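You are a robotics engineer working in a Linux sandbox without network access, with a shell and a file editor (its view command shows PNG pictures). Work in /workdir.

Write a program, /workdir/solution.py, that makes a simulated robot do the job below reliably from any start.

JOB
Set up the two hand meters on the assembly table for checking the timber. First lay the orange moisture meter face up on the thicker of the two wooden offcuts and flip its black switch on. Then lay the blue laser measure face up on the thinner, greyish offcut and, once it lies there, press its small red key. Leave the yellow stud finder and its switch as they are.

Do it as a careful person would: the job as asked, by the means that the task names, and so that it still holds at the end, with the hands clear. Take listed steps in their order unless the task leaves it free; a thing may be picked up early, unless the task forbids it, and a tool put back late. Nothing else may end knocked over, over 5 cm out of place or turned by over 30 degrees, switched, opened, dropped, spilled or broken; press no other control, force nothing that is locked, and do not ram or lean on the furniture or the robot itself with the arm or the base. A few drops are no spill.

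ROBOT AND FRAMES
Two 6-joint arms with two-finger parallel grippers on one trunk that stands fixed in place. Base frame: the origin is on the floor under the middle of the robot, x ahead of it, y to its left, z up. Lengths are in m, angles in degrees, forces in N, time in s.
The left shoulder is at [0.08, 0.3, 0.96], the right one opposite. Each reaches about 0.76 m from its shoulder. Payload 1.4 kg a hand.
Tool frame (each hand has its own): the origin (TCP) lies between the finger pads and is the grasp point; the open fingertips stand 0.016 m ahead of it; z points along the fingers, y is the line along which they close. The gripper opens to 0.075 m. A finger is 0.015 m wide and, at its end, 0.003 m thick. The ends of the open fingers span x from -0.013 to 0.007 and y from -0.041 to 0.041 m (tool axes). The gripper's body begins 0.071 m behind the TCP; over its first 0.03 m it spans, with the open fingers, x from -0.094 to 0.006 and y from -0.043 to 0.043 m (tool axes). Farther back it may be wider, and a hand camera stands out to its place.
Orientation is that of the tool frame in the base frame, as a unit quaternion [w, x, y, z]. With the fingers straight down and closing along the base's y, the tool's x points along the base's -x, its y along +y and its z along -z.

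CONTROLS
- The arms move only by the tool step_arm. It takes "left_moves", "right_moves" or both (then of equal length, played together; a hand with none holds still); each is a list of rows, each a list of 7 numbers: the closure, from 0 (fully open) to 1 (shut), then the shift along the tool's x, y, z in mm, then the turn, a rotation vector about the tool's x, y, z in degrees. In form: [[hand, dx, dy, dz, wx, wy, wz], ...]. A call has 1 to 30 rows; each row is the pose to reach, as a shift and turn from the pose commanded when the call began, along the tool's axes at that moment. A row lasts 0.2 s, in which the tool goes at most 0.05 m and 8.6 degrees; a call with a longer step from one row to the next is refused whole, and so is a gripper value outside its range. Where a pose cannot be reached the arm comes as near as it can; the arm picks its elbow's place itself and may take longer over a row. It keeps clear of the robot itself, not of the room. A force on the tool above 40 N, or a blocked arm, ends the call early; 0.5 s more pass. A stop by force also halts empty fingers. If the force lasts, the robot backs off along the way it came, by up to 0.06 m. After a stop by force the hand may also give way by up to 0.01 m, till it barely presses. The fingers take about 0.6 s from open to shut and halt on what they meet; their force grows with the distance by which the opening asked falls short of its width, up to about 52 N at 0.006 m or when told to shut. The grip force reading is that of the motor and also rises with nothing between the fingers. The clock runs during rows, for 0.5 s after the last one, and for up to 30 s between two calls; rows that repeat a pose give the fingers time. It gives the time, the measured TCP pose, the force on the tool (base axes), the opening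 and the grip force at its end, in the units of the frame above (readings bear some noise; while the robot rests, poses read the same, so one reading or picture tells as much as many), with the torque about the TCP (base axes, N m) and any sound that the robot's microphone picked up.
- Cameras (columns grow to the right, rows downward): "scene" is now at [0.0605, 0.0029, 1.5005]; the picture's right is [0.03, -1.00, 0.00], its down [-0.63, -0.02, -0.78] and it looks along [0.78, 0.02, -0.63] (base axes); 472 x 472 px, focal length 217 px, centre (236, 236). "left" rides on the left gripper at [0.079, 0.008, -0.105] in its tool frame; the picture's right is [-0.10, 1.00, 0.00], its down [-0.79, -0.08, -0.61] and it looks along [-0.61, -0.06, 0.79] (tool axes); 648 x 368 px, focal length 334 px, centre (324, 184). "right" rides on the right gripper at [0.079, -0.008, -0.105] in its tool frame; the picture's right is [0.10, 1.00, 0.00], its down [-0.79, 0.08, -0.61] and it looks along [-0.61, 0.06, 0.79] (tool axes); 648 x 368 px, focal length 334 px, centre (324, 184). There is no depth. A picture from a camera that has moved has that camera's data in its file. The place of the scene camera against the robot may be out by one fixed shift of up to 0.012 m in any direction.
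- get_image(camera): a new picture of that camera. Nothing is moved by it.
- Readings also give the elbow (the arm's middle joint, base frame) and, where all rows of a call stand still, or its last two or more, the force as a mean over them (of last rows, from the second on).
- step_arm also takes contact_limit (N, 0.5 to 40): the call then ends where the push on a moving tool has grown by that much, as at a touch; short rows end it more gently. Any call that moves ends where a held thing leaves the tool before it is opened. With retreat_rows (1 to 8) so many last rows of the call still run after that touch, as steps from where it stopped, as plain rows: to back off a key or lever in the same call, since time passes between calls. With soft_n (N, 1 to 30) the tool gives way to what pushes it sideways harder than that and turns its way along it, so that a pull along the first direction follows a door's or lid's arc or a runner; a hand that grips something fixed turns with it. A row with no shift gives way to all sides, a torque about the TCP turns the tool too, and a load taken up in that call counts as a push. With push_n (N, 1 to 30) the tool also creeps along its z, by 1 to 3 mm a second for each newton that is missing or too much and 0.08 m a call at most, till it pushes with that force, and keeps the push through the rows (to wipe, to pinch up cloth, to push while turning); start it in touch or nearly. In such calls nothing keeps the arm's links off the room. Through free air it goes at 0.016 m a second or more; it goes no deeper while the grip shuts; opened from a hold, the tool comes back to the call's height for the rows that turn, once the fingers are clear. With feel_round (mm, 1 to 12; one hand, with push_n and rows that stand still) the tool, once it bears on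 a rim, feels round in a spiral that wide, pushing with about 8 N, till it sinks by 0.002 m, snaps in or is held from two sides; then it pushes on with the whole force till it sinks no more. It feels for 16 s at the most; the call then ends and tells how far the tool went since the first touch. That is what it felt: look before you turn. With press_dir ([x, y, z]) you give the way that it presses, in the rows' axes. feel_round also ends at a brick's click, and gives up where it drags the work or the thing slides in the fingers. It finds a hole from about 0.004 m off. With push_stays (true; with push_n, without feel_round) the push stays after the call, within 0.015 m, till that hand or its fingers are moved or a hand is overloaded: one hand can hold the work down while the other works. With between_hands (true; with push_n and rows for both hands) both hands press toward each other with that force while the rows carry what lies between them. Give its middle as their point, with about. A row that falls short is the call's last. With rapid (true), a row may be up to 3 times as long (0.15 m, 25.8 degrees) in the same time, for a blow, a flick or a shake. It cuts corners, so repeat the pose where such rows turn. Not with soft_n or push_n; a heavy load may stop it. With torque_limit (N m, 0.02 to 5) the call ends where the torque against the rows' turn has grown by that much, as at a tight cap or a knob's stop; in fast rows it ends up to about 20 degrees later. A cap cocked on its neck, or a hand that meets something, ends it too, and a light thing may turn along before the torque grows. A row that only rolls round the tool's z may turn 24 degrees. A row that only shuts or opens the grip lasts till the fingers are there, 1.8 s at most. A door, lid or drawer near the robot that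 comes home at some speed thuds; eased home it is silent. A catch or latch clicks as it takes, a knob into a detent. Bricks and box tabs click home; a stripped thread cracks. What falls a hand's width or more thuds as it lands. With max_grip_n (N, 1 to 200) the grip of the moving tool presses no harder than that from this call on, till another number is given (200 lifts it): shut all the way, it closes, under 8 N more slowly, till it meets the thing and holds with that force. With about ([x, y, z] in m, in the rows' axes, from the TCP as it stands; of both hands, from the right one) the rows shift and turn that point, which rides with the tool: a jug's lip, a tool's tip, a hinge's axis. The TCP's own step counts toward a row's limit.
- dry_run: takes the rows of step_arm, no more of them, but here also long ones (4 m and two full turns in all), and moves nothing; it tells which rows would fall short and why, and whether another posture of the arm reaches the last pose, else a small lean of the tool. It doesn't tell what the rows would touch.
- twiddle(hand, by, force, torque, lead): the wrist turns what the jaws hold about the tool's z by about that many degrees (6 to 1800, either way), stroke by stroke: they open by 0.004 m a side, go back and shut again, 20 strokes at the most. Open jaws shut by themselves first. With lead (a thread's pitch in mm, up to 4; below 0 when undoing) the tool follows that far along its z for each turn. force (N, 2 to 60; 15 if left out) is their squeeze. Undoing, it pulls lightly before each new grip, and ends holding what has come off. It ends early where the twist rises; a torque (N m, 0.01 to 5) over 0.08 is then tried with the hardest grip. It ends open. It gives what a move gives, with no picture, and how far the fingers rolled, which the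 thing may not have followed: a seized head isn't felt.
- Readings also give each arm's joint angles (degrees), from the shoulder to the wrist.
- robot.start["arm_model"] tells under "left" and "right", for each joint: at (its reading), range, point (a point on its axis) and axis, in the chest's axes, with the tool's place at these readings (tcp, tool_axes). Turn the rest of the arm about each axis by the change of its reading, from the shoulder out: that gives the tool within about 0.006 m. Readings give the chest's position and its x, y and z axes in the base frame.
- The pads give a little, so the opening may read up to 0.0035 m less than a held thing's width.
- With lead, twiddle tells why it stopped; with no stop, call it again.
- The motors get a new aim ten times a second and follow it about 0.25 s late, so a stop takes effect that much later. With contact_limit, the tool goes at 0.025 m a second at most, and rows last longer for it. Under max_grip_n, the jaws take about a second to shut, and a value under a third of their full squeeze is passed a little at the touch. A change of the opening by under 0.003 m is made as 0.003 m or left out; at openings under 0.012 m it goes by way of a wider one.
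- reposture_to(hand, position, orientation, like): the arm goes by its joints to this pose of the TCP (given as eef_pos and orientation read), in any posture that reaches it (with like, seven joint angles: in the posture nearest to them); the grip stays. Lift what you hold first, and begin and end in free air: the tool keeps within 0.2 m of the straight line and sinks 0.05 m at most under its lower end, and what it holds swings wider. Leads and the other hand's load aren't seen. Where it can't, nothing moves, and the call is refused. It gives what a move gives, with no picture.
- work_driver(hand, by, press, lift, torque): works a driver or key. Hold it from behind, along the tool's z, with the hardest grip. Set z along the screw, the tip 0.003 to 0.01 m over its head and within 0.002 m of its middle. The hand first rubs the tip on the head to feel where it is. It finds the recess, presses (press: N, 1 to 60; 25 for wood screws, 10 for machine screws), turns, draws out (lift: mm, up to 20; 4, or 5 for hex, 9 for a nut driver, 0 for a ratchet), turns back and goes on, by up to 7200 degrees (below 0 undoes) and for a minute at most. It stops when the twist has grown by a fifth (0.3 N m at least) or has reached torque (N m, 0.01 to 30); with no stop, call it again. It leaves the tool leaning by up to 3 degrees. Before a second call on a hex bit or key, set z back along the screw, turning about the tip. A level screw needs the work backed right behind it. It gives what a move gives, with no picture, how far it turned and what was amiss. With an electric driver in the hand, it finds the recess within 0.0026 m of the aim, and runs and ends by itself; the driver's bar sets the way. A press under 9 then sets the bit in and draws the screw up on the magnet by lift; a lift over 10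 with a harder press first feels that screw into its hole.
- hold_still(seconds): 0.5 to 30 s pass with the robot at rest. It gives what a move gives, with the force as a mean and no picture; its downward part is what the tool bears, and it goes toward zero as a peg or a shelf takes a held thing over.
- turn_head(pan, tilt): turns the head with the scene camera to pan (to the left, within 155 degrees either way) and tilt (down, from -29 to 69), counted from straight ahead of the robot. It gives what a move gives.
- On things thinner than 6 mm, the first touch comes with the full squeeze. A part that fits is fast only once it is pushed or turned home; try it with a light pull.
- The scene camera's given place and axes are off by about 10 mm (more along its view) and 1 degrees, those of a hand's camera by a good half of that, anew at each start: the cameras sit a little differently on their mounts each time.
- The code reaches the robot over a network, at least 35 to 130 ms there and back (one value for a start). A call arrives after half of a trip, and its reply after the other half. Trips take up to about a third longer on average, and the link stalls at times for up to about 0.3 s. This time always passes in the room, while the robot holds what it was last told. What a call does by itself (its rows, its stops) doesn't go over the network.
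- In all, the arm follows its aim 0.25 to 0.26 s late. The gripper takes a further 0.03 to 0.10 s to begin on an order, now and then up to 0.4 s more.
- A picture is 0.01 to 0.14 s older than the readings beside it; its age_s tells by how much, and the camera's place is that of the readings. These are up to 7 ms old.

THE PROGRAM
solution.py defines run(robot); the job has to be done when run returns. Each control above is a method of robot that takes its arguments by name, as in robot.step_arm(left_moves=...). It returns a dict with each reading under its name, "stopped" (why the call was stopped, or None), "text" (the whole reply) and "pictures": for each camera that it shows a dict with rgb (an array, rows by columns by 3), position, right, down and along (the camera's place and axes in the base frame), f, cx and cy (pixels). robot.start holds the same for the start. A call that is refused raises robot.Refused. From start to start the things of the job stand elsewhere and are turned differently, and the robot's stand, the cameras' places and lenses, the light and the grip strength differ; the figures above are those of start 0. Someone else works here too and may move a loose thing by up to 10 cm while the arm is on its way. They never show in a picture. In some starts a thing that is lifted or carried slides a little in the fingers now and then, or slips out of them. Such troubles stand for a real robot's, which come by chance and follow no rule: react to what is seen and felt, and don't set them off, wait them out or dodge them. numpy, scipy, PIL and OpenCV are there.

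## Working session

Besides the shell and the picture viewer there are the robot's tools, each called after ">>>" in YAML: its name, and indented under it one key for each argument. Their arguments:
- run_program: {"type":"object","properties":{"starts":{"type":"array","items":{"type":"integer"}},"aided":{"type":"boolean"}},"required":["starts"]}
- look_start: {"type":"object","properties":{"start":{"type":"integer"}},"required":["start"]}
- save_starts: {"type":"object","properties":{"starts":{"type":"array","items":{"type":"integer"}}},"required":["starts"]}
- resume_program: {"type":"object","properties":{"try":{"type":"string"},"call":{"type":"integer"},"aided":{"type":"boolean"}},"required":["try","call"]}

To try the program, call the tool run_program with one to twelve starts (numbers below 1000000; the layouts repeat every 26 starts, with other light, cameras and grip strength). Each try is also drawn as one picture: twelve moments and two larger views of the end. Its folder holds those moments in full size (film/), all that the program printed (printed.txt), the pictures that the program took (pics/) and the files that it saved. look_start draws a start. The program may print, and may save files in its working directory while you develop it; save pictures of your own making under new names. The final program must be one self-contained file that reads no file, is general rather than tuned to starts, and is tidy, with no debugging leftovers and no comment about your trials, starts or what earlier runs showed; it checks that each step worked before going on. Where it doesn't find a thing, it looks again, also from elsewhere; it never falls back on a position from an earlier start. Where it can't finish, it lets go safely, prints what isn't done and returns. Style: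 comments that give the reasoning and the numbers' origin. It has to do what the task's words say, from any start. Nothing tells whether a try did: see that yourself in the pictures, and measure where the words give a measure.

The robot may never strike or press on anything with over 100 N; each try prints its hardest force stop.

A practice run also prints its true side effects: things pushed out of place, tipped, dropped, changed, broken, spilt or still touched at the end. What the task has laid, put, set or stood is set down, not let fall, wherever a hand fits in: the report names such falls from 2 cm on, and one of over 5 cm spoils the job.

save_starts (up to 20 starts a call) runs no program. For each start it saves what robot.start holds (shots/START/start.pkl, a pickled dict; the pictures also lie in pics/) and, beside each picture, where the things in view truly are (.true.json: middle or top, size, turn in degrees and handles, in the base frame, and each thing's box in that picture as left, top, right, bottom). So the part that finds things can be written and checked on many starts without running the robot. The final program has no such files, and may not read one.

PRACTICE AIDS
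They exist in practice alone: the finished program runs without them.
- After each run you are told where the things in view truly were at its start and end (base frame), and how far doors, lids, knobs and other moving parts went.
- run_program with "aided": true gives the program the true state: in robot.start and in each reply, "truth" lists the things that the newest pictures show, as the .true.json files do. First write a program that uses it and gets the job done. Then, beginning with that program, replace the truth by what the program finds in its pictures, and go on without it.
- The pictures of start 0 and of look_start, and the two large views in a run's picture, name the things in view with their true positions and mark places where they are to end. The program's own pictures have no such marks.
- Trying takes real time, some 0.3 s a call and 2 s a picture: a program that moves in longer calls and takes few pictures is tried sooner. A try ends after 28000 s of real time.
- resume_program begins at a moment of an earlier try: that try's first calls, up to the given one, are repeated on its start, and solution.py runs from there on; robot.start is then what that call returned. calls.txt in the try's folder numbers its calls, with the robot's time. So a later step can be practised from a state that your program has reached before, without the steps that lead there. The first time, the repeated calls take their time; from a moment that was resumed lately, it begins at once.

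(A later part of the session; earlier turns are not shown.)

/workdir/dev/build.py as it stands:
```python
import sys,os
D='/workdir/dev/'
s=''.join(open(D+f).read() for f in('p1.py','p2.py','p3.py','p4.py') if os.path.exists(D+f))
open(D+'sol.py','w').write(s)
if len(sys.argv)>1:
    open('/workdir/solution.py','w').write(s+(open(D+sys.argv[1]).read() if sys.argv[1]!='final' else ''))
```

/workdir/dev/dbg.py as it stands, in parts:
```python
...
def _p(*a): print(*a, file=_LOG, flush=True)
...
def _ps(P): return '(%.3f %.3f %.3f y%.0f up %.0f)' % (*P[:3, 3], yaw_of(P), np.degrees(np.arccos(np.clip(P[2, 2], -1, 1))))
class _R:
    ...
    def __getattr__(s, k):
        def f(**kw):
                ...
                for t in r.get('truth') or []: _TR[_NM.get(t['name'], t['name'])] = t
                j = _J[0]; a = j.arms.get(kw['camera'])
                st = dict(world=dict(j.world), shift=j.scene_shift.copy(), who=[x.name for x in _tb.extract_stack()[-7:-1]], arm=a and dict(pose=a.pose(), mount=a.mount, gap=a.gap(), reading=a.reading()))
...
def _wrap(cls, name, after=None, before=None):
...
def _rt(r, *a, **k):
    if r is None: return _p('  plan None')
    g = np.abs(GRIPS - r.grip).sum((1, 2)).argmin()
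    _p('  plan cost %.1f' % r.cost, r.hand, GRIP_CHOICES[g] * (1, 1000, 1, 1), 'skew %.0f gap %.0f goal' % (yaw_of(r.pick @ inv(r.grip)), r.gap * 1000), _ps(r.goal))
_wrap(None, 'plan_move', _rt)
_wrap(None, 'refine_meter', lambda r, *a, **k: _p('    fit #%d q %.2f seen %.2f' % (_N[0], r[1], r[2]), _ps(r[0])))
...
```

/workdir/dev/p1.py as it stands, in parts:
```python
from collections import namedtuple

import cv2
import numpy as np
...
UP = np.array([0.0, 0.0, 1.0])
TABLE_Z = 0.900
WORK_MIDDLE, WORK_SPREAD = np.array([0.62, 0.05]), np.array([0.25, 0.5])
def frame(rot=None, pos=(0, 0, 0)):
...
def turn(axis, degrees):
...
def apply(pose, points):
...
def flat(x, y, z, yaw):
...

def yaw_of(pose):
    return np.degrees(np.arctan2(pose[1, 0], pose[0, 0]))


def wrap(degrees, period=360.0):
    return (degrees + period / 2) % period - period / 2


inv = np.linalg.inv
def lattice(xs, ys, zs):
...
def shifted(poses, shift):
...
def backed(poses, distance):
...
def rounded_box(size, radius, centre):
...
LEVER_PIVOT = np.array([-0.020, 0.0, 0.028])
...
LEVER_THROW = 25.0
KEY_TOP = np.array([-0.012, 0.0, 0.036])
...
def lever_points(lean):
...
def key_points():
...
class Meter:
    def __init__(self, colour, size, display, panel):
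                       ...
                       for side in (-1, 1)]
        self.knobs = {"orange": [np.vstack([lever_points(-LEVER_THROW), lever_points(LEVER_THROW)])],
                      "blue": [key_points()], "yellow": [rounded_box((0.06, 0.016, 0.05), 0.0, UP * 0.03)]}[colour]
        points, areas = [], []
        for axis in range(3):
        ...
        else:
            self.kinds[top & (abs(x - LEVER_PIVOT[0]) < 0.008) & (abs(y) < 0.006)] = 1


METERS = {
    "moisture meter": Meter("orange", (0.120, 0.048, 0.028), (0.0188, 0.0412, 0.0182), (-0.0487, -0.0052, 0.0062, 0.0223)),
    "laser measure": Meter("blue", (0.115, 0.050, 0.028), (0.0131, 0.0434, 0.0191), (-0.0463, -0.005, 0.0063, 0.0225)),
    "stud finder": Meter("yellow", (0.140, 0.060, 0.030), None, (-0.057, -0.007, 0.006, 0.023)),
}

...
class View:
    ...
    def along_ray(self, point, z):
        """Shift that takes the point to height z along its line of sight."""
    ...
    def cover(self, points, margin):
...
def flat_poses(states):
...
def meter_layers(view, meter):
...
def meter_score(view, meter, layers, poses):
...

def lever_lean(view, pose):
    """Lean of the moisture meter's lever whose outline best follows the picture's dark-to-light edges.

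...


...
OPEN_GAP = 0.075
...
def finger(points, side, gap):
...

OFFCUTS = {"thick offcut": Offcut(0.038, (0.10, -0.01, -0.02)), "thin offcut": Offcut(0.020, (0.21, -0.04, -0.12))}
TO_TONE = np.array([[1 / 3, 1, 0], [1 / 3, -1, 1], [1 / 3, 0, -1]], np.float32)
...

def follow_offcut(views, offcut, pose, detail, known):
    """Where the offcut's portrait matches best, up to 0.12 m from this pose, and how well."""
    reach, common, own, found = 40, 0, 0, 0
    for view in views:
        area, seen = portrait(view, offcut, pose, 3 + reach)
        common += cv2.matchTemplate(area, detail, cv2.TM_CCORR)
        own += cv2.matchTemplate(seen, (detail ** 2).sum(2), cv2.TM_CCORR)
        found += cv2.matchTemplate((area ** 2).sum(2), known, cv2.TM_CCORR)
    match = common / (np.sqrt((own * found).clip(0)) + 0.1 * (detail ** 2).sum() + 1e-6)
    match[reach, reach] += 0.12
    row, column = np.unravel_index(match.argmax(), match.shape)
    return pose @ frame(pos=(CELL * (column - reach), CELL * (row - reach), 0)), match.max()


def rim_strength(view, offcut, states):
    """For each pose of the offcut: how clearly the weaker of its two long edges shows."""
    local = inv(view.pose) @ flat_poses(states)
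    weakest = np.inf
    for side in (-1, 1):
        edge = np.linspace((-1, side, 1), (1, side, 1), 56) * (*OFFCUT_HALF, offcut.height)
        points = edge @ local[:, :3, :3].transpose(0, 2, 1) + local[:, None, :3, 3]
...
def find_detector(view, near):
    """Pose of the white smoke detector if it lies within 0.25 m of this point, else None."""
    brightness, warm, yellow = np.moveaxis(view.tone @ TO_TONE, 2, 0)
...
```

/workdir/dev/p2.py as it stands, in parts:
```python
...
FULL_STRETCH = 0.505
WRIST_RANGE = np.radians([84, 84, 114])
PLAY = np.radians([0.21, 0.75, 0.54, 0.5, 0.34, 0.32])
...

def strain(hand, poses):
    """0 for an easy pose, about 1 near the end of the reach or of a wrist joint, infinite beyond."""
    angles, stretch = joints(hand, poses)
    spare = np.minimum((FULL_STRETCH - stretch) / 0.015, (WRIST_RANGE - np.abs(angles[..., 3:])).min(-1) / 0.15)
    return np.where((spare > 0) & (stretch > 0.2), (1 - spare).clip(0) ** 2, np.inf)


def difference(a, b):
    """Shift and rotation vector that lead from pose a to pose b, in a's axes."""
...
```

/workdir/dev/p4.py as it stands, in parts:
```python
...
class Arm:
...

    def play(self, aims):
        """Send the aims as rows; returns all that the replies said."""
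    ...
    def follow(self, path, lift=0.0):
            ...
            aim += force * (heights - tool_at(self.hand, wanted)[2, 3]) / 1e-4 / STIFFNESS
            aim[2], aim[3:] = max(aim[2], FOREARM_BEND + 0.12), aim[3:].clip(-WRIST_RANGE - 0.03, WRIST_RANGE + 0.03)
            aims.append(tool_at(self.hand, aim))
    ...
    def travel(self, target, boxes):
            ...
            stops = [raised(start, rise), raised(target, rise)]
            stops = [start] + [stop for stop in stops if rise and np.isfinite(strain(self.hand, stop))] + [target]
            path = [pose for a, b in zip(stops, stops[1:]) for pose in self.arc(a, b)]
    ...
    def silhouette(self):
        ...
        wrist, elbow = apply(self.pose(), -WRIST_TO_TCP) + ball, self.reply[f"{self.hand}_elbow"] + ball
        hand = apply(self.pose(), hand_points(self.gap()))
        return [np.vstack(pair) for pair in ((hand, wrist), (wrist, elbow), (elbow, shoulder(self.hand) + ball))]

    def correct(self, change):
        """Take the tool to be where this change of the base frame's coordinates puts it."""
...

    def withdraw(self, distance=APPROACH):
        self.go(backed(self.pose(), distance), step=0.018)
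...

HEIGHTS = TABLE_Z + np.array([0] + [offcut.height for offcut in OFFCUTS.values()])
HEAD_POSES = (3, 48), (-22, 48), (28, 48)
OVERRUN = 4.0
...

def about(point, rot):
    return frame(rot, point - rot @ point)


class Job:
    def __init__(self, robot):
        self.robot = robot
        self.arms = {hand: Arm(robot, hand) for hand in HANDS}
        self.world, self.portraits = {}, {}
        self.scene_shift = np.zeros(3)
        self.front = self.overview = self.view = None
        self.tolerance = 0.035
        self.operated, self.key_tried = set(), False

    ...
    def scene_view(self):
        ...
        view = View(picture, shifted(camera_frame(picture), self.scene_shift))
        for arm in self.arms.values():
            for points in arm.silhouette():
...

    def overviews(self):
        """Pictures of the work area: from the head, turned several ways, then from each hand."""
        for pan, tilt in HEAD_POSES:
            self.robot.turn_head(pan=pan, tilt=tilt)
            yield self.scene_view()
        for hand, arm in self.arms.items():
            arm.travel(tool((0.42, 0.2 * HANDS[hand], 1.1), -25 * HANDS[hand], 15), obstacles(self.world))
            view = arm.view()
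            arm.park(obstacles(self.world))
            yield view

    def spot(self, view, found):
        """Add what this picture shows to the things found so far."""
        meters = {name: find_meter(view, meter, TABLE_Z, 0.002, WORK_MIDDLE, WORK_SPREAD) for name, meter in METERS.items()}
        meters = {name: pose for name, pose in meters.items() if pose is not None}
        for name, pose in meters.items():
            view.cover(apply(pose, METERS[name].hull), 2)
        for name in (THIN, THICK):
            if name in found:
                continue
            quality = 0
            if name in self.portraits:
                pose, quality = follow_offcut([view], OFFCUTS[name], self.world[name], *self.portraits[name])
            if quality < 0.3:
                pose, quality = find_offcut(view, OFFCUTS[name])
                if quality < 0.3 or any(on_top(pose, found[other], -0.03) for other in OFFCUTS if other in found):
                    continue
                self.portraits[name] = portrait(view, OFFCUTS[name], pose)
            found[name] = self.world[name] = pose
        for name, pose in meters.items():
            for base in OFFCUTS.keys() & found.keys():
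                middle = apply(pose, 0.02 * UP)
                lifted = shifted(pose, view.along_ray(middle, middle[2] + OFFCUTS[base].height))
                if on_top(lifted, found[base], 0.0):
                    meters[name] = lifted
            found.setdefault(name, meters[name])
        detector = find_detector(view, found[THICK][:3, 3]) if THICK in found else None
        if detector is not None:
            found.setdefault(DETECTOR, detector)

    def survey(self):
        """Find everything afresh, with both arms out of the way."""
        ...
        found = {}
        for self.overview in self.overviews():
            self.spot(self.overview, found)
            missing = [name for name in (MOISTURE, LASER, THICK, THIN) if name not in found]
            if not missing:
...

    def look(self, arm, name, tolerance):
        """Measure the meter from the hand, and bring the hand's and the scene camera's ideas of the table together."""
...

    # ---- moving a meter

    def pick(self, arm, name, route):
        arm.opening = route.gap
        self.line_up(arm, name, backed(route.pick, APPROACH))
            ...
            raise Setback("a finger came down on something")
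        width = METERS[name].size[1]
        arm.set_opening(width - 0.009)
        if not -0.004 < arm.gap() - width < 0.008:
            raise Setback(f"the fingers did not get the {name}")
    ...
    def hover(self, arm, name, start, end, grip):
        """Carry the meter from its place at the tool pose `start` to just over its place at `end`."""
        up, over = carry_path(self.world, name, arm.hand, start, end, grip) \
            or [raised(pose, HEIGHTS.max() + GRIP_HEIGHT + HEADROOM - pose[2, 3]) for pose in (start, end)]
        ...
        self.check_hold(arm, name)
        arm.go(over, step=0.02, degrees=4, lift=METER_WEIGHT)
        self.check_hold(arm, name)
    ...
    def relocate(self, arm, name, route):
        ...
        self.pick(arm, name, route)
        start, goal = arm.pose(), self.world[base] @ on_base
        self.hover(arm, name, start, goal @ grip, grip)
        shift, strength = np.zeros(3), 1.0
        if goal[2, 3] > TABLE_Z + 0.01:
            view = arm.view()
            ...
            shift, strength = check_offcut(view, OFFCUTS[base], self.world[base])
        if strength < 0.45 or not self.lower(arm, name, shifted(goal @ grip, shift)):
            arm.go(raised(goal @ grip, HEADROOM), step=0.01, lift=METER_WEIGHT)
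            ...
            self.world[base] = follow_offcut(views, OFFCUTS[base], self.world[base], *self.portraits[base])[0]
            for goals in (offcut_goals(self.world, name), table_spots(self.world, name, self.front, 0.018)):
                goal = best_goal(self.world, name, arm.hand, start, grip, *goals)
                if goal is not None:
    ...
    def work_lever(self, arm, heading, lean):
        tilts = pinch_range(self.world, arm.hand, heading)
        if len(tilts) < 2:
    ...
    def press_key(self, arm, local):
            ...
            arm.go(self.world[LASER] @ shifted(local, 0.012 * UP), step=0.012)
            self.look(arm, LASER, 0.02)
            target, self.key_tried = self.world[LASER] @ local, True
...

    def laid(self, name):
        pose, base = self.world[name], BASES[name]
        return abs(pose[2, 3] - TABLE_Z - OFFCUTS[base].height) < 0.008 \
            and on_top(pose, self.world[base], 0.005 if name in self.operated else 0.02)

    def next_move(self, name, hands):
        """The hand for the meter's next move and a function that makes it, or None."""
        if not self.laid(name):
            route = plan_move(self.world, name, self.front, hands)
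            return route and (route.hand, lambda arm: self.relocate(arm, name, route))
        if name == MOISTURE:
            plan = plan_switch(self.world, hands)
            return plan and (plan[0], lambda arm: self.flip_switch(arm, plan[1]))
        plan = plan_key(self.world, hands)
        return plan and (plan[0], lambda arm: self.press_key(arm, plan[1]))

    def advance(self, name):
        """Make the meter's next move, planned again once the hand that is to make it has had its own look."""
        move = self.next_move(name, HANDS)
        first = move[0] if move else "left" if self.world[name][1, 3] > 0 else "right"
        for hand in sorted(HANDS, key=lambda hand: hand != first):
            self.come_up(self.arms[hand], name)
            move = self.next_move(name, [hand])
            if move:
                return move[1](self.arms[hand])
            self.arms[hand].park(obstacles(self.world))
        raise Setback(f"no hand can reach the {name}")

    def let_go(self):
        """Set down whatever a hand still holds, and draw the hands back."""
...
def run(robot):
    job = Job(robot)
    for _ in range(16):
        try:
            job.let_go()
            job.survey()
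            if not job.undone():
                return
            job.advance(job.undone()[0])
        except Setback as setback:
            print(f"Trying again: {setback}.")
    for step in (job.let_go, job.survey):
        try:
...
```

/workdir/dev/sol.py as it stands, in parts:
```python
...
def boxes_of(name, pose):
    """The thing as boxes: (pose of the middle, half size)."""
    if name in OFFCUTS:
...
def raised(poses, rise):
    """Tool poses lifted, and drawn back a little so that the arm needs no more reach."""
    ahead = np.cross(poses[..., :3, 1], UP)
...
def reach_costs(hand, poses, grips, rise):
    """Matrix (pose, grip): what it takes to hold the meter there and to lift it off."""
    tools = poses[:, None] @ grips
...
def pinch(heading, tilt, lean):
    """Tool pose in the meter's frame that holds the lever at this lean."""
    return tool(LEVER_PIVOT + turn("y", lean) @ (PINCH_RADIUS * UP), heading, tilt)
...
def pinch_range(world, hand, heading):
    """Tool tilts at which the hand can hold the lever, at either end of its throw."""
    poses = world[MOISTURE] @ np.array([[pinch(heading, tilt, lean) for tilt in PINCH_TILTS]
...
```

View /workdir/z.png

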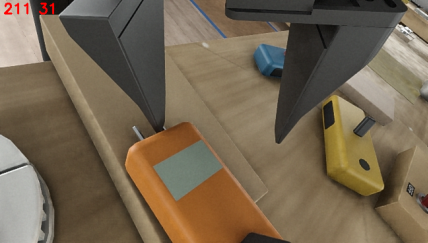

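```bash
cd /workdir/dev; cat > p3.py <<'E'


# ---------------------------------------------------------------- planning

MOISTURE, LASER, FINDER = "moisture meter", "laser measure", "stud finder"
THICK, THIN, DETECTOR = "thick offcut", "thin offcut", "smoke detector"
BASES = {MOISTURE: THICK, LASER: THIN}
GRIP_HEIGHT = 0.019  # the fingertips reach up to 0.0157 m below the TCP, so they stay 0.003 m off the support
APPROACH = 0.07      # straight last stretch to a grip; from its start the hand camera sees the whole meter
HEADROOM = 0.02      # a carried meter stays this far above what it crosses: enough for the arm's sag, yet a short fall

# Points on the hand in the tool frame: one finger (y from its pad), then the gripper's body and the camera.
FINGER_POINTS = np.array([(x, y, z) for z, back, thick in ((14, -3, 3), (4, -12, 4.5), (-8, -22, 6.5), (-25, -36, 13),
                                                           (-45, -52, 27))
                          for x in np.linspace(back, 7, 3) for y in (0, thick)]) / 1000
HAND_POINTS = np.vstack([lattice([-0.094, -0.044, 0.006], np.linspace(-0.06, 0.06, 7), [-0.071]),
                         lattice([0.066, 0.092], [-0.022, 0, 0.022], [-0.124, -0.098]),
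                         lattice([0.035, 0.055], [-0.015, 0.015], [-0.11])])
TABLE = (frame(pos=(0.93, 0, TABLE_Z - 0.1)), np.array([0.52, 2.0, 0.1]))


def finger_points(gap):
    return np.vstack([finger(FINGER_POINTS, side, gap) for side in (-1, 1)])


def boxes_of(name, pose):
    """The thing as boxes: (pose of the middle, half size)."""
    if name in OFFCUTS:
        parts = [OFFCUTS[name].hull]
    elif name == DETECTOR:
        parts = [lattice([-0.065, 0.065], [-0.065, 0.065], [0, 0.047])]
    else:
        parts = [METERS[name].hull, METERS[name].knob]
    return [(pose @ frame(pos=(p.max(0) + p.min(0)) / 2), np.ptp(p, axis=0) / 2) for p in parts]


def obstacles(world, without=None):
    return [box for name, pose in world.items() if name != without for box in boxes_of(name, pose)]


def clearance(poses, points, boxes):
    """Least distance (up to 0.05 m) of the points, carried by each of the poses, from the boxes."""
    least = np.full(poses.shape[:-2], 0.05)
    for pose, half in boxes:
        local = inv(pose) @ poses
        beyond = np.abs(points @ np.swapaxes(local[..., :3, :3], -1, -2) + local[..., None, :3, 3]) - half
        least = np.minimum(least, (np.linalg.norm(beyond.clip(0), axis=-1) + beyond.max(-1).clip(max=0)).min(-1))
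    return least


def hand_clearance(poses, gap, boxes):
    """Room round the hand. The fingertips may come as near to the table as they like, short of touching it."""
    fingers = finger_points(gap)
    room = np.minimum(clearance(poses, fingers, boxes), clearance(poses, HAND_POINTS, boxes + [TABLE]))
    return np.where(clearance(poses, fingers, [TABLE]) > 0, room, room.clip(max=0))


def crowding(room):
    """Cost of having less than 0.01 m of room, about twice the error of the arm's aim."""
    return np.where(room > 0.001, ((0.010 - room).clip(0) / 0.004) ** 2, np.inf)


def raised(poses, rise):
    """Tool poses lifted, and drawn back a little so that the arm needs no more reach."""
    ahead = np.cross(poses[..., :3, 1], UP)
    return shifted(poses, np.asarray(rise)[..., None] * (UP - 0.35 * ahead))


def body_points(name):
    length, width, height = METERS[name].size
    return lattice(np.linspace(-length, length, 9) / 2, [-width / 2, 0, width / 2], [0.001, height - 0.001])


Grips = namedtuple("Grips", "held picks costs width")


def make_grips(alongs, height, width, attitude=np.eye(4)):
    """Tool poses in the frame of a meter that lies in this attitude, with costs that favour a plain grip.

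    The jaws may close up to 17 degrees askew of the meter, which then turns square to them, and may lean by 15.
    Both widen what the short arms can reach. `held` is each grip once shut, `picks` its skewed forms.
    """
    choices = np.array([(heading, along, tilt, lean) for heading in (0, 180) for along in alongs
                        for tilt in range(10, 53, 6) for lean in (-15, -8, 0, 8, 15)])
    held = np.array([frame(turn("x", lean), (along, 0, height + 0.0005 * abs(lean))) @ tool((0, 0, 0), heading, tilt)
                     for heading, along, tilt, lean in choices])
    pads, skews = held[:, :3, 3] - 0.015 * held[:, :3, 2], np.array([0, -9, 9, -17, 17])
    picks = np.array([shifted(flat(0, 0, 0, skew) @ shifted(held, -pads), pads) for skew in skews])
    costs = (((choices[:, 1:] - (0, 30, 0)) / (0.02, 18, 5.5)) ** 2).sum(1) + (skews[:, None] / 8) ** 2
    return Grips(inv(attitude) @ held, inv(attitude) @ picks, costs, width)


def flat_grips(name):
    return make_grips(np.arange(-0.03, 0.031, 0.01), GRIP_HEIGHT, METERS[name].size[1])


def reach_costs(arm, poses, grips, rise):
    """Matrix (pose, grip): what it takes to hold the meter there and to lift it off."""
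    tools = poses[:, None] @ grips
    return np.maximum(arm.strain(tools), arm.strain(raised(tools, rise)))


PINCH_RADIUS = 0.021  # from the hinge, on a lever 0.026 m long: the fingertips stay clear of the meter's face
PINCH_TILTS = np.arange(12, 64, 3)  # any flatter and the hand camera would meet the offcut


def pinch(heading, tilt, lean):
    """Tool pose in the meter's frame that holds the lever at this lean."""
    return tool(LEVER_PIVOT + turn("y", lean) @ (PINCH_RADIUS * UP), heading, tilt)


def offcut_goals(world, name, arms):
    """Places for the meter on its offcut, with costs that favour the middle, no overhang and a switch in reach."""
    base = BASES[name]
    states = lattice(np.arange(-0.05, 0.051, 0.0125), [0], np.arange(0, 360, 10.0))
    local = flat_poses(np.c_[states[:, :2], np.full(len(states), OFFCUTS[base].height), states[:, 2]])
    extent = np.abs(body_points(name) @ np.swapaxes(local[:, :3, :3], 1, 2) + local[:, None, :3, 3])[..., :2].max(1)
    costs = (extent + 0.012 - OFFCUT_HALF).clip(0).sum(1) / 0.006 + (states[:, 0] / 0.035) ** 2
    goals = world[base] @ local
    if name == MOISTURE:
        pinches = np.array([[pinch(heading, tilt, 0) for tilt in PINCH_TILTS] for heading in (0, 180)])
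        tilts = np.max([(arm.strain(goals[:, None, None] @ pinches) < 1).sum(2).max(1) for arm in arms], 0)
        costs = costs + np.where(tilts > 2, ((8 - tilts).clip(0) / 1.5) ** 2, np.inf)
    return goals, costs


def table_spots(world, name, front):
    """Free places on the table between the offcuts, well behind `front`, with costs that favour the roomy ones."""
    ys = sorted(world[base][1, 3] for base in OFFCUTS)
    states = lattice(np.arange(front + 0.055, 0.68, 0.025), np.arange(ys[0], ys[1], 0.025), np.arange(0, 360, 15.0))
    spots = flat_poses(np.c_[states[:, :2], np.full(len(states), TABLE_Z), states[:, 2]])
    room = clearance(spots, body_points(name), obstacles(world, name))
    return spots[room > 0.018], ((0.04 - room[room > 0.018]).clip(0) / 0.012) ** 2


def carry_path(world, name, arm, start, end, grip):
    """Tool poses over start and over end, between which the meter just clears what lies in the way, or None."""
    boxes, held = obstacles(world, name), apply(inv(grip), body_points(name))
    lowest = [apply(pose, held)[:, 2].min() for pose in (start, end)]
    for level in max(lowest) + HEADROOM + np.arange(0, 0.07, 0.01):
        up, over = raised(start, level - lowest[0]), raised(end, level - lowest[1])
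        across = np.array([up] + line(up, over, 0.02))
        if not np.isfinite(arm.strain(across)).all():
            break
        if clearance(across, held, boxes).min() > HEADROOM - 0.004 and hand_clearance(across, 0.05, boxes).min() > 0.008:
            return up, over
    return None


def can_deliver(world, name, arm, start, end, grip):
    room = hand_clearance(np.array([end, backed(end, 0.03)]), 0.06, obstacles(world, name))
    return room.min() > 0.003 and carry_path(world, name, arm, start, end, grip) is not None


def pick_options(world, name, arm, grips, rise):
    """For every grip the cheapest way to close it on the meter: cost, tool pose in the meter's frame and opening."""
    tools = world[name] @ grips.picks
    costs = grips.costs + arm.strain(backed(tools, APPROACH)) \
        + np.maximum(arm.strain(tools), arm.strain(raised(tools, rise)))
    chosen = costs < 25
    stops = np.array([backed(tools[chosen], share * APPROACH) for share in (0, 0.35, 1)])
    openings = np.array([min(grips.width + 0.028, OPEN_GAP), grips.width + 0.014])
    room = np.zeros((2,) + costs.shape)
    room[:, chosen] = [hand_clearance(stops, opening, obstacles(world)).min(0) for opening in openings]
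    costs = costs + crowding(room.max(0))
    best = costs.argmin(0), np.arange(len(grips.held))
    return costs[best], grips.picks[best], openings[room.argmax(0)[best]]


Route = namedtuple("Route", "cost arm pick opening width grip goal")


def best_route(world, name, movers, grips, goals, goal_costs):
    """Cheapest way for one of the arms to take the meter to one of the goals, or None."""
    pose = world[name]
    turned = wrap(np.degrees(np.arctan2(goals[:, 1, 0], goals[:, 0, 0])) - yaw_of(pose))
    goal_costs = goal_costs + (turned / 90) ** 2 + np.linalg.norm((goals - pose)[:, :2, 3], axis=1) / 0.1
    kept = np.argsort(goal_costs)[:500]
    goals, goal_costs, options = goals[kept], goal_costs[kept], []
    for arm in movers:
        rise = (goals[:, 2, 3] - pose[2, 3]).max(initial=0) + HEADROOM
        costs, picks, openings = pick_options(world, name, arm, grips, rise)
        usable = np.flatnonzero(np.isfinite(costs))
        total = costs[usable] + reach_costs(arm, goals, grips.held[usable], HEADROOM) + goal_costs[:, None]
        for k in np.argsort(total, axis=None)[:600]:
            goal, grip = k // len(usable), usable[k % len(usable)]
            options.append(Route(total.flat[k], arm, picks[grip], openings[grip], grips.width, grips.held[grip], goals[goal]))
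    return next((route for route in sorted(options, key=lambda route: route.cost) if np.isfinite(route.cost)
                 and can_deliver(world, name, route.arm, pose @ route.pick, route.goal @ route.grip, route.grip)), None)


def best_goal(world, name, arm, start, grip, goals, costs):
    """Cheapest of the goals for a meter that is already in the hand, or None."""
    costs = costs + reach_costs(arm, goals, grip[None], HEADROOM)[:, 0] \
        + np.linalg.norm((goals @ grip - start)[:, :2, 3], axis=1) / 0.1
    return next((goals[k] for k in np.argsort(costs)[:100]
                 if np.isfinite(costs[k]) and can_deliver(world, name, arm, start, goals[k] @ grip, grip)), None)


def handy_spots(world, name, front, arms):
    """Table spots, their costs raised by what it takes to go on from there to the offcut."""
    spots, spot_costs = table_spots(world, name, front)
    goals, costs = offcut_goals(world, name, arms)
    grips = flat_grips(name)
    plain, rise = grips.costs[0] < 3, OFFCUTS[BASES[name]].height + HEADROOM
    onward = np.full(len(spots), np.inf)
    for arm in arms:
        lay = grips.costs[0, plain] + (reach_costs(arm, goals, grips.held[plain], HEADROOM) + costs[:, None]).min(0)
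        onward = np.minimum(onward, (reach_costs(arm, spots, grips.held[plain], rise) + lay).min(1))
    return spots, spot_costs + onward


def plan_move(world, name, front, arms, movers):
    """The meter's next move: onto its offcut, or first to a handier spot if no one grip serves both ends well."""
    meter, roll = METERS[name], roll_of(world[name])
    if abs(roll) > 68:
        # On its side it is taken by its face and back, near the display, away from switch and key. Let go at a
        # roll of 45 degrees, well short of the 68 at which it balances, it tips 0.016 m onward onto its back.
        side = np.sign(roll)
        grips = make_grips([0.012, 0.022, 0.032], 0.035, meter.size[2], meter.rolled(90 * side))
        spots, costs = handy_spots(world, name, front, arms)
        return best_route(world, name, movers, grips, spots @ shifted(meter.rolled(45 * side), (0, -0.016 * side, 0)), costs)
    grips, second_pick = flat_grips(name), 8
    direct = best_route(world, name, movers, grips, *offcut_goals(world, name, arms))
    if direct and direct.cost < second_pick + 4:
        return direct
    spots, costs = handy_spots(world, name, front, arms)
    via = best_route(world, name, movers, grips, spots, costs + second_pick)
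    return min(filter(None, (direct, via)), key=lambda route: route.cost, default=None)


def pinch_range(world, arm, heading):
    """Tool tilts at which the hand can hold the lever, at either end of its throw."""
    poses = world[MOISTURE] @ np.array([[pinch(heading, tilt, lean) for tilt in PINCH_TILTS]
                                        for lean in (-LEVER_THROW, LEVER_THROW)])
    boxes = obstacles(world, MOISTURE) + boxes_of(MOISTURE, world[MOISTURE])[:1] + [TABLE]
    return PINCH_TILTS[((arm.strain(poses) < 5) & (clearance(poses, HAND_POINTS, boxes) > 0.008)).all(0)]


def plan_switch(world, movers):
    """The arm, and its heading in the meter's frame, that allow the longest strokes, or None."""
    plan = max(((arm, heading) for arm in movers for heading in (0, 180)), key=lambda plan: len(pinch_range(world, *plan)))
    return plan if len(pinch_range(world, *plan)) > 2 else None


def plan_key(world, movers):
    """The arm, and its pose in the laser measure's frame, that put the shut fingertips on the key, or None."""
    key, options = apply(world[LASER], KEY_TOP), []
    for arm in movers:
        for aside, tilt, _ in lattice(np.arange(-30, 31, 15), np.arange(22, 62, 4), [0]):
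            pose = tool(key, arm.bearing(key) + aside, tilt) @ frame(pos=-FINGERTIP)
            room = clearance(shifted(pose, -0.005 * UP), HAND_POINTS, obstacles(world) + [TABLE])
            cost = arm.strain(pose) + arm.strain(backed(pose, 0.05)) + crowding(room - 0.005) \
                + ((tilt - 25) / 15) ** 2 + (aside / 30) ** 2
            options.append((cost, arm, inv(world[LASER]) @ pose))
    cost, arm, local = min(options, key=lambda option: option[0])
    return (arm, local) if np.isfinite(cost) else None


def look_pose(world, name, arm):
    """Tool pose that shows the whole meter below the fingers, from as steep as the arm allows and not end-on."""
    middle = apply(world[name], METERS[name].middle)
    aside, tilts, _ = lattice(np.arange(-45, 46, 5), np.arange(18, 64, 3), [0]).T
    headings = arm.bearing(middle) + aside
    poses = np.array([tool(middle, *angles) for angles in zip(headings, tilts)]) @ frame(pos=(0.03, 0, -0.15))
    end_on = (28 - np.abs(wrap(headings - yaw_of(world[name]), 180))).clip(0)
    costs = arm.strain(poses).clip(max=20) + tilts / 30 + (aside / 40) ** 2 + end_on / 8 \
        + crowding(hand_clearance(poses, OPEN_GAP, obstacles(world)) - 0.015).clip(max=20)
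    return poses[costs.argmin()]
E
python3 - <<'E'
s=open('p2.py').read()
a=s.index('def strain(');b=s.index('def difference(')
s=s[:a]+'''def strain(hand, poses):
    """0 for an easy pose, 1 near the end of the reach or of a wrist joint, then steep, and infinite beyond."""
    angles, stretch = joints(hand, poses)
    spare = np.minimum((FULL_STRETCH - stretch) / 0.015, (WRIST_RANGE - np.abs(angles[..., 3:])).min(-1) / 0.1)
    return np.where((spare > -0.5) & (stretch > 0.2), (1 - spare).clip(0) ** 2 + 25 * (-spare).clip(0), np.inf)


'''+s[b:]
s=s.replace("WRIST_RANGE = np.radians([84, 84, 114])","WRIST_RANGE = np.radians([83, 83, 113])")
open('p2.py','w').write(s)

s=open('p1.py').read()
s=s.replace('''        self.knobs = {"orange": [np.vstack([lever_points(-LEVER_THROW), lever_points(LEVER_THROW)])],
                      "blue": [key_points()], "yellow": [rounded_box((0.06, 0.016, 0.05), 0.0, UP * 0.03)]}[colour]
''','''        self.knob = {"orange": np.vstack([lever_points(-LEVER_THROW), lever_points(LEVER_THROW)]),
                     "blue": key_points(), "yellow": rounded_box((0.06, 0.016, 0.05), 0.0, UP * 0.03)}[colour]
''')
s=s.replace('''(abs(y) < 0.006)] = 1

''','''(abs(y) < 0.006)] = 1

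    def rolled(self, roll):
        """Pose of the meter when it rests over the origin, rolled about its length by so many degrees."""
        pose = frame(turn("x", roll)) @ frame(pos=-self.middle)
        return shifted(pose, -apply(pose, self.hull)[:, 2].min() * UP)

''',1)
s=s.replace('''def wrap(''','''def roll_of(pose):
    return np.degrees(np.arctan2(pose[2, 1], pose[2, 2]))


def wrap(''',1)
s=s.replace('''def lever_lean(''','''def survey_meter(view, meter, expected):
    """The meter as seen whole from a hand, in whatever way it lies; None if it is not clearly seen."""
    layers, height = meter_layers(view, meter), expected[2, 3]

    def fit(start, lean_sd):
        pose, agreement, seen = refine_meter(view, meter, start, 0.012, lean_sd)
        return meter_score(view, meter, layers, pose[None])[0], agreement * (seen > 0.3), pose

    starts = [expected, find_meter(view, meter, height, 0.012, expected[:3, 3], 0.13)]
    fits = [max((fit(start, 3) for start in starts if start is not None), key=lambda entry: entry[0])]
    if fits[0][1] < 0.7:
        starts = [find_meter(view, meter, height, 0.012, expected[:3, 3], 0.13, meter.rolled(roll))
                  for roll in (-90, -60, -30, 30, 60, 90, 180)]
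        fits += [fit(start, 12) for start in starts + [fits[0][2]] if start is not None]
    _, agreement, pose = max(fits, key=lambda entry: entry[0] * (0.5 + entry[1]))
    return pose if agreement > 0.45 else None


def track_meter(view, meter, expected):
    """The meter as seen from close by; None if it is not about where it was.

    From this low, glare can whiten its whole face, so a fair fit at the old place is enough unless a
    clearly better one is found elsewhere.
    """
    pose, agreement, seen = refine_meter(view, meter, expected, 0.012, 3)
    if agreement < 0.7:
        rival = find_meter(view, meter, expected[2, 3], 0.012, expected[:3, 3], 0.13) if expected[2, 2] > 0.99 else None
        if rival is not None:
            rival, rival_agreement, _ = refine_meter(view, meter, rival, 0.012, 3)
            if rival_agreement > agreement + 0.2:
                pose, agreement = rival, rival_agreement
    return pose if agreement > 0.36 and seen > 0.3 and abs(wrap(yaw_of(pose) - yaw_of(expected))) < 15 else None


def lever_lean(''')
a=s.index('def follow_offcut(');b=s.index('def rim_strength(')
s=s[:a]+'''def follow_offcut(views, offcut, pose, detail, known):
    """Where the offcut's portrait matches best, up to 0.12 m from this pose, and how well (correlation)."""
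    reach, options = 40, []
    for yaw in (0, -5, 5, -10, 10, -16, 16):
        turned, common, own, found = pose @ flat(0, 0, 0, yaw), 0, 0, 0
        for view in views:
            area, seen = portrait(view, offcut, turned, 3 + reach)
            common += cv2.matchTemplate(area, detail, cv2.TM_CCORR)
            own += cv2.matchTemplate(seen, (detail ** 2).sum(2), cv2.TM_CCORR)
            found += cv2.matchTemplate((area ** 2).sum(2), known, cv2.TM_CCORR)
        match = common / (np.sqrt((own * found).clip(0)) + 0.1 * (detail ** 2).sum() + 1e-6)
        row, column = np.unravel_index(match.argmax(), match.shape)
        moved = turned @ frame(pos=(CELL * (column - reach), CELL * (row - reach), 0))
        options.append((match.max() - 0.003 * abs(yaw), moved, match.max()))
        if yaw == 0:
            options.append((match[reach, reach] + 0.12, pose, match[reach, reach]))
    return max(options, key=lambda option: option[0])[1:]


'''+s[b:]
open('p1.py','w').write(s)

s=open('p4.py').read()
s=s.replace('''    def play(self, aims):''','''    def strain(self, poses):
        return strain(self.hand, poses @ inv(self.error))

    def bearing(self, point):
        return np.degrees(np.arctan2(*(point - shoulder(self.hand))[1::-1]))

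    def play(self, aims):''').replace("np.isfinite(strain(self.hand, stop))","np.isfinite(self.strain(stop))").replace("aim[3:].clip(-WRIST_RANGE - 0.03, WRIST_RANGE + 0.03)","aim[3:].clip(-WRIST_RANGE - 0.06, WRIST_RANGE + 0.06)")
s=s.replace("hand = apply(self.pose(), hand_points(self.gap()))","hand = apply(self.pose(), np.vstack([finger_points(self.gap()), HAND_POINTS]))")
a=s.index('    def correct(self');b=s.index('    def withdraw(')
s=s[:a]+'''    def level(self, meter, pose, height):
        """Take the error of the readings from a meter that was seen in this pose and must lie flat at this height.

        Returns the meter's pose as it follows from the new error. If the readings would have to be out by
        more than they can be, the meter leans on something, and all stays as it was.
        """
        reading = self.reading()
        raw = reading @ inv(self.pose()) @ pose
        axis = 1 + np.argmax(np.abs(raw[2, 1:3]))
        tilt = np.cross(raw[:3, axis] * np.sign(raw[2, axis]), UP)
        if np.linalg.norm(tilt) > np.radians(8.5):
            return pose
        change = about(reading[:3, 3], Rotation.from_rotvec(tilt).as_matrix())
        rise = height - apply(change @ raw, meter.hull)[:, 2].min()
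        if abs(rise) > 0.024:
            return pose
        change = shifted(change, rise * UP)
        self.error = inv(reading) @ change @ reading
        return change @ raw

'''+s[b:]
s=s.replace('''

def about(point, rot):
    return frame(rot, point - rot @ point)
''','')
s=s.replace("HEIGHTS = TABLE_Z + np.array([0] + [offcut.height for offcut in OFFCUTS.values()])\n","")
a=s.index('    def overviews(');b=s.index('    def survey(')
s=s[:a]+'''    def overviews(self):
        """Pictures of the work area: from the head, turned several ways, then from each hand."""
        for pan, tilt in HEAD_POSES:
            self.robot.turn_head(pan=pan, tilt=tilt)
            yield self.scene_view(), True
        for arm in self.arms:
            side = HANDS[arm.hand]
            arm.travel(tool((0.37, 0.22 * side, 1.06), -25 * side, 20), obstacles(self.world))
            view = arm.view()
            arm.park(obstacles(self.world))
            yield view, False

    def spot_offcut(self, view, name, found):
        """An offcut is searched for once and then followed by its portrait, which works with a meter on it, too."""
        if name in self.portraits:
            pose, match = follow_offcut([view], OFFCUTS[name], self.world[name], *self.portraits[name])
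            if match > 0.22:
                found[name] = pose
                return
        pose, quality = find_offcut(view, OFFCUTS[name])
        if quality > 0.3 and not any(on_top(pose, found[other], -0.03) for other in OFFCUTS if other in found):
            found[name] = self.world[name] = pose
            self.portraits[name] = portrait(view, OFFCUTS[name], pose)

    def spot(self, view, from_head, found):
        """Add what this picture shows to the things found so far."""
        meters = {name: find_meter(view, meter, TABLE_Z, 0.002, WORK_MIDDLE, WORK_SPREAD) for name, meter in METERS.items()}
        meters = {name: pose for name, pose in meters.items() if pose is not None}
        for name, pose in meters.items():
            view.cover(apply(pose, METERS[name].hull), 2)
        for name in (THIN, THICK):
            if from_head and name not in found:
                self.spot_offcut(view, name, found)
        if THICK not in found or THIN not in found:
            return
        for name, pose in meters.items():
            for base, offcut in OFFCUTS.items():
                middle = apply(pose, 0.02 * UP)
                lifted = shifted(pose, view.along_ray(middle, middle[2] + offcut.height))
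                if on_top(lifted, found[base], 0.0):
                    meters[name] = lifted
            found.setdefault(name, meters[name])
        detector = find_detector(view, found[THICK][:3, 3]) if from_head else None
        if detector is not None:
            found.setdefault(DETECTOR, detector)

'''+s[b:]
s=s.replace('''        for self.overview in self.overviews():
            self.spot(self.overview, found)
            missing = [name for name in (MOISTURE, LASER, THICK, THIN) if name not in found]''','''        for view, from_head in self.overviews():
            self.spot(view, from_head, found)
            missing = [name for name in (THICK, THIN, MOISTURE, LASER) if name not in found]''')
s=s.replace("self.front = self.overview = self.view = None\n        self.tolerance = 0.035\n","self.front = self.view = None\n")
s=s.replace("self.arms = {hand: Arm(robot, hand) for hand in HANDS}","self.arms = [Arm(robot, hand) for hand in HANDS]").replace("self.arms.values()","self.arms")
a=s.index('    def look(self');b=s.index('    # ---- moving a meter')
s=s[:a]+'''    def look(self, arm, name, measure, tolerance):
        """Measure the meter from the hand, and shift the whole scene to agree with what this hand sees."""
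        view, meter, expected, error = arm.view(), METERS[name], self.world[name], arm.error
        seen = measure(view, meter, expected)
        if seen is None:
            raise Setback(f"the {name} is not where it was seen before")
        floors = TABLE_Z + np.array([0] + [offcut.height for offcut in OFFCUTS.values()])
        pose = arm.level(meter, seen, floors[np.argmin(np.abs(floors - apply(expected, meter.hull)[:, 2].min()))])
        view.pose = pose @ inv(seen) @ view.pose
        shift = (apply(pose, meter.middle) - apply(expected, meter.middle)) * (1, 1, 0)
        if np.linalg.norm(shift) > tolerance:
            arm.error = error
            raise Setback(f"the {name} has been moved")
        self.view, self.world[name] = view, pose
        if abs(pose[2, 3] - expected[2, 3]) < 0.005 and pose[2, 2] > 0.999:
            self.scene_shift += shift
            self.front += shift[0]
            for other in self.world.keys() - {name}:
                self.world[other] = shifted(self.world[other], shift)

    def come_up(self, arm, name):
        """Look at the whole meter from the hand."""
        arm.opening = OPEN_GAP
        arm.travel(look_pose(self.world, name, arm), obstacles(self.world))
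        self.look(arm, name, survey_meter, 0.06)

    def line_up(self, arm, name, local):
        """Bring the tool to a pose in the meter's frame, measuring the meter again from there."""
        arm.travel(self.world[name] @ local, obstacles(self.world))
        for _ in range(3):
            self.look(arm, name, track_meter, 0.02)
            if np.linalg.norm((self.world[name] @ local - arm.pose())[:3, 3]) < 0.006:
                break
            arm.go(self.world[name] @ local, step=0.015)

'''+s[b:]
s=s.replace("arm.opening = route.gap","arm.opening = route.opening").replace('''        width = METERS[name].size[1]
        arm.set_opening(width - 0.009)
        if not -0.004 < arm.gap() - width < 0.008:''','''        arm.set_opening(route.width - 0.009)
        if not -0.004 < arm.gap() - route.width < 0.008:''')
a=s.index('        up, over = carry_path(');b=s.index('        arm.go(over, step=0.02')
s=s[:a]+'''        path = carry_path(self.world, name, arm, start, end, grip)
        if path is None:
            raise Setback(f"the arm cannot lift the {name} high enough")
        up, over = path
        arm.go(up, step=0.015, lift=METER_WEIGHT)
        self.check_hold(arm, name)
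        if arm.pose()[2, 3] < up[2, 3] - HEADROOM / 2:
            raise Setback(f"the {name} did not come up")
'''+s[b:]
s=s.replace("start, goal = arm.pose(), self.world[base] @ on_base","start, goal = self.world[name] @ route.pick, self.world[base] @ on_base").replace("if goal[2, 3] > TABLE_Z + 0.01:","if on_top(goal, self.world[base], 0):")
s=s.replace("(offcut_goals(self.world, name), table_spots(self.world, name, self.front, 0.018))","(offcut_goals(self.world, name, self.arms), table_spots(self.world, name, self.front))").replace("best_goal(self.world, name, arm.hand,","best_goal(self.world, name, arm,")
s=s.replace('''        if strength < 0.45 or not self.lower(arm, name, shifted(goal @ grip, shift)):''','''        borne = strength > 0.45 and self.lower(arm, name, shifted(goal @ grip, shift))
        if not borne and on_top(goal, self.world[base], 0):''')
s=s.replace("pinch_range(self.world, arm.hand, heading)","pinch_range(self.world, arm, heading)").replace("self.look(arm, LASER, 0.02)","self.look(arm, LASER, track_meter, 0.02)")
a=s.index('    def laid(');b=s.index('    def let_go(')
s=s[:a]+'''    def laid(self, name):
        pose, base = self.world[name], BASES[name]
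        return pose[2, 2] > 0.995 and abs(pose[2, 3] - TABLE_Z - OFFCUTS[base].height) < 0.008 \\
            and on_top(pose, self.world[base], 0.005 if name in self.operated else 0.015)

    def next_move(self, name, movers):
        """The arm for the meter's next move and a function that makes it, or None."""
        if self.laid(name):
            plan = plan_switch(self.world, movers) if name == MOISTURE else plan_key(self.world, movers)
            if plan:
                return plan[0], partial(self.flip_switch if name == MOISTURE else self.press_key, *plan)
            if len(movers) == 1 and (plan_switch if name == MOISTURE else plan_key)(self.world, self.arms):
                return None
        route = plan_move(self.world, name, self.front, self.arms, movers)
        return route and (route.arm, partial(self.relocate, route.arm, name, route))

    def advance(self, name):
        """Make the meter's next move, planned again once the hand that is to make it has had its own look."""
        move = self.next_move(name, self.arms)
        nearest = min(self.arms, key=lambda arm: abs(arm.bearing(self.world[name][:3, 3])))
        for arm in sorted(self.arms, key=lambda arm: arm is not (move[0] if move else nearest)):
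            self.come_up(arm, name)
            move = self.next_move(name, [arm])
            if move:
                return move[1]()
            arm.park(obstacles(self.world))
        raise Setback(f"no hand can reach the {name}")

'''+s[b:]
s=s.replace('''    job = Job(robot)
    for _ in range(16):
        try:
            job.let_go()
            job.survey()
            if not job.undone():
                return
            job.advance(job.undone()[0])
        except Setback as setback:
            print(f"Trying again: {setback}.")
''','''    job, in_a_row = Job(robot), 0
    for _ in range(20):
        try:
            job.let_go()
            job.survey()
            if not job.undone():
                return
            job.advance(job.undone()[0])
            in_a_row = 0
        except Setback as setback:
            print(f"Setback: {setback}.")
            in_a_row += 1
            if in_a_row == 6:
                break
''')
open('p4.py','w').write(s)
s=open('p1.py').read()
s=s.replace("from collections import namedtuple\n","from collections import namedtuple\nfrom functools import partial\n").replace('''def yaw_of(''','''def about(point, rot):
    return frame(rot, point - rot @ point)


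def yaw_of(''',1)
open('p1.py','w').write(s)
d=open('dbg.py').read()
a=d.index("    g = np.abs(GRIPS");b=d.index("_wrap(None, 'plan_move'")
d=d[:a]+'''    _p('  plan cost %.1f' % r.cost, r.arm.hand, 'grip', r.grip[:3, 3] * 1000, 'tilt %.0f lean %.0f' % (np.degrees(np.arcsin(r.grip[0, 2])), np.degrees(np.arcsin(np.clip(r.grip[2, 1], -1, 1)))), 'skew %.0f open %.0f goal' % (np.degrees(np.linalg.norm(difference(r.pick, r.grip)[3:])), r.opening * 1000), _ps(r.goal))
'''+d[b:]
d=d.replace("a = j.arms.get(kw['camera'])","a = {x.hand: x for x in j.arms}.get(kw['camera'])")
open('dbg.py','w').write(d)
E
python3 build.py dbg.py; cat > t23.py <<'E'
from rec import *
import json
class A:
    def __init__(s,h): s.hand=h;s.error=np.eye(4)
    strain=Arm.strain;bearing=Arm.bearing
ARMS=[A(h) for h in HANDS]
def world(s):
    T={}
    for f in glob.glob('/workdir/shots/%d/pics/*.true.json'%s):
        d=json.load(open(f))
        for t in (d if isinstance(d,list) else d.get('things',d.get('truth'))): T[t['name']]=t
    W={}
    for k,n in NM.items():
        P=objT(T[k]);P[2,3]=.9;W[n]=P
    return W
def show(r):
    return 'None' if r is None else '%s%.1f%s'%(r.arm.hand[0],r.cost,'*' if r.goal[2,3]<.91 else '')
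def job(s):
    W=world(s);front=min(apply(p,lattice([-1,1],[-1,1],[0])*h)[:,0].min() for p,h in obstacles(W));o=[]
    for n in BASES:
        for sd in(90,-90):
            o.append('s'+show(plan_move({**W,n:W[n]@METERS[n].rolled(sd)},n,front,ARMS,ARMS)))
        for k in range(2):
            r=plan_move(W,n,front,ARMS,ARMS);o.append(show(r))
            if r is None: break
            W[n]=r.goal
            if r.goal[2,3]>.91: break
        if n==MOISTURE:
            p=plan_switch(W,ARMS);o.append('sw%d'%(len(pinch_range(W,*p)) if p else 0))
        else: o.append('key' if plan_key(W,ARMS) else 'NOKEY')
    return '%d: '%s+' '.join(o)
if __name__=='__main__':
    from multiprocessing import Pool
    t=time.time();print('\n'.join(Pool(4).map(job,range(26))),time.time()-t)
E
OMP_NUM_THREADS=1 OPENBLAS_NUM_THREADS=1 python3 t23.py
```

```text
0: sl5.4 sl5.1 r7.0 sw9 sNone sr4.4 l1.8 key
1: sl3.3 sl4.0 l5.5 sw15 sr6.2 sNone l3.4 key
2: sr3.8 sr3.4 r1.7 sw10 sNone sNone l2.2 key
3: sl3.4 sl3.5 r1.3 sw10 sNone sl5.3 l5.8 key
4: sr3.4 sl10.0 r4.8 sw13 sr10.6 sr11.4 l1.8 key
5: sr4.6 sr3.8 r2.1 sw11 sr3.9 sr3.3 l5.8 key
6: sr3.3 sr3.0 r1.5 sw9 sr6.2 sNone l2.8 key
7: sl10.2 sl10.4 r11.1 sw5 sNone sNone l3.5 key
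8: sr3.0 sr3.1 r2.0 sw11 sNone sl3.4 l1.8 key
9: sr3.5 sr3.4 r1.8 sw9 sl5.1 sr6.1 l3.0 key
10: sl7.0 sl7.8 l5.9 sw7 sl3.6 sl3.8 l2.2 key
11: sl3.3 sl3.7 r3.0 sw12 sNone sNone l2.2 key
12: sr3.7 sr4.0 r2.3 sw8 sr5.4 sr5.6 r10.4* l1.9 key
13: sl4.0 sl3.8 l3.6 sw10 sl3.5 sr13.6 l5.4 key
14: sl9.0 sl9.5 r8.1 sw6 sl4.1 sr5.6 l2.6 key
15: sl9.4 sr8.5 r8.9 sw6 sNone sNone l2.7 key
16: sl9.3 sl10.8 r9.2 sw6 sl3.2 sl2.9 l1.4 key
17: sl5.8 sr3.1 r4.6 sw12 sl3.0 sl2.9 l2.2 key
18: sl4.5 sl4.0 r3.1 sw7 sNone sNone l1.5 key
19: sl5.8 sl6.5 r3.3 sw8 sNone sr4.6 l2.2 key
20: sl4.7 sl4.8 l10.7 sw7 sNone sr20.5 l1.5 key
21: sl3.3 sl3.4 r7.6 sw15 sNone sr4.3 l2.2 key
22: sr7.7 sr6.1 r4.5 sw11 sr6.8 sNone l4.3 key
23: sl3.9 sl4.4 l3.7 sw15 sNone sNone l1.5 key
24: sl5.6 sl6.1 r2.4 sw10 sNone sl5.4 l6.1 key
25: sr4.0 sl4.1 r1.9 sw11 sNone sr13.1 l1.9 key 298.12375926971436
```

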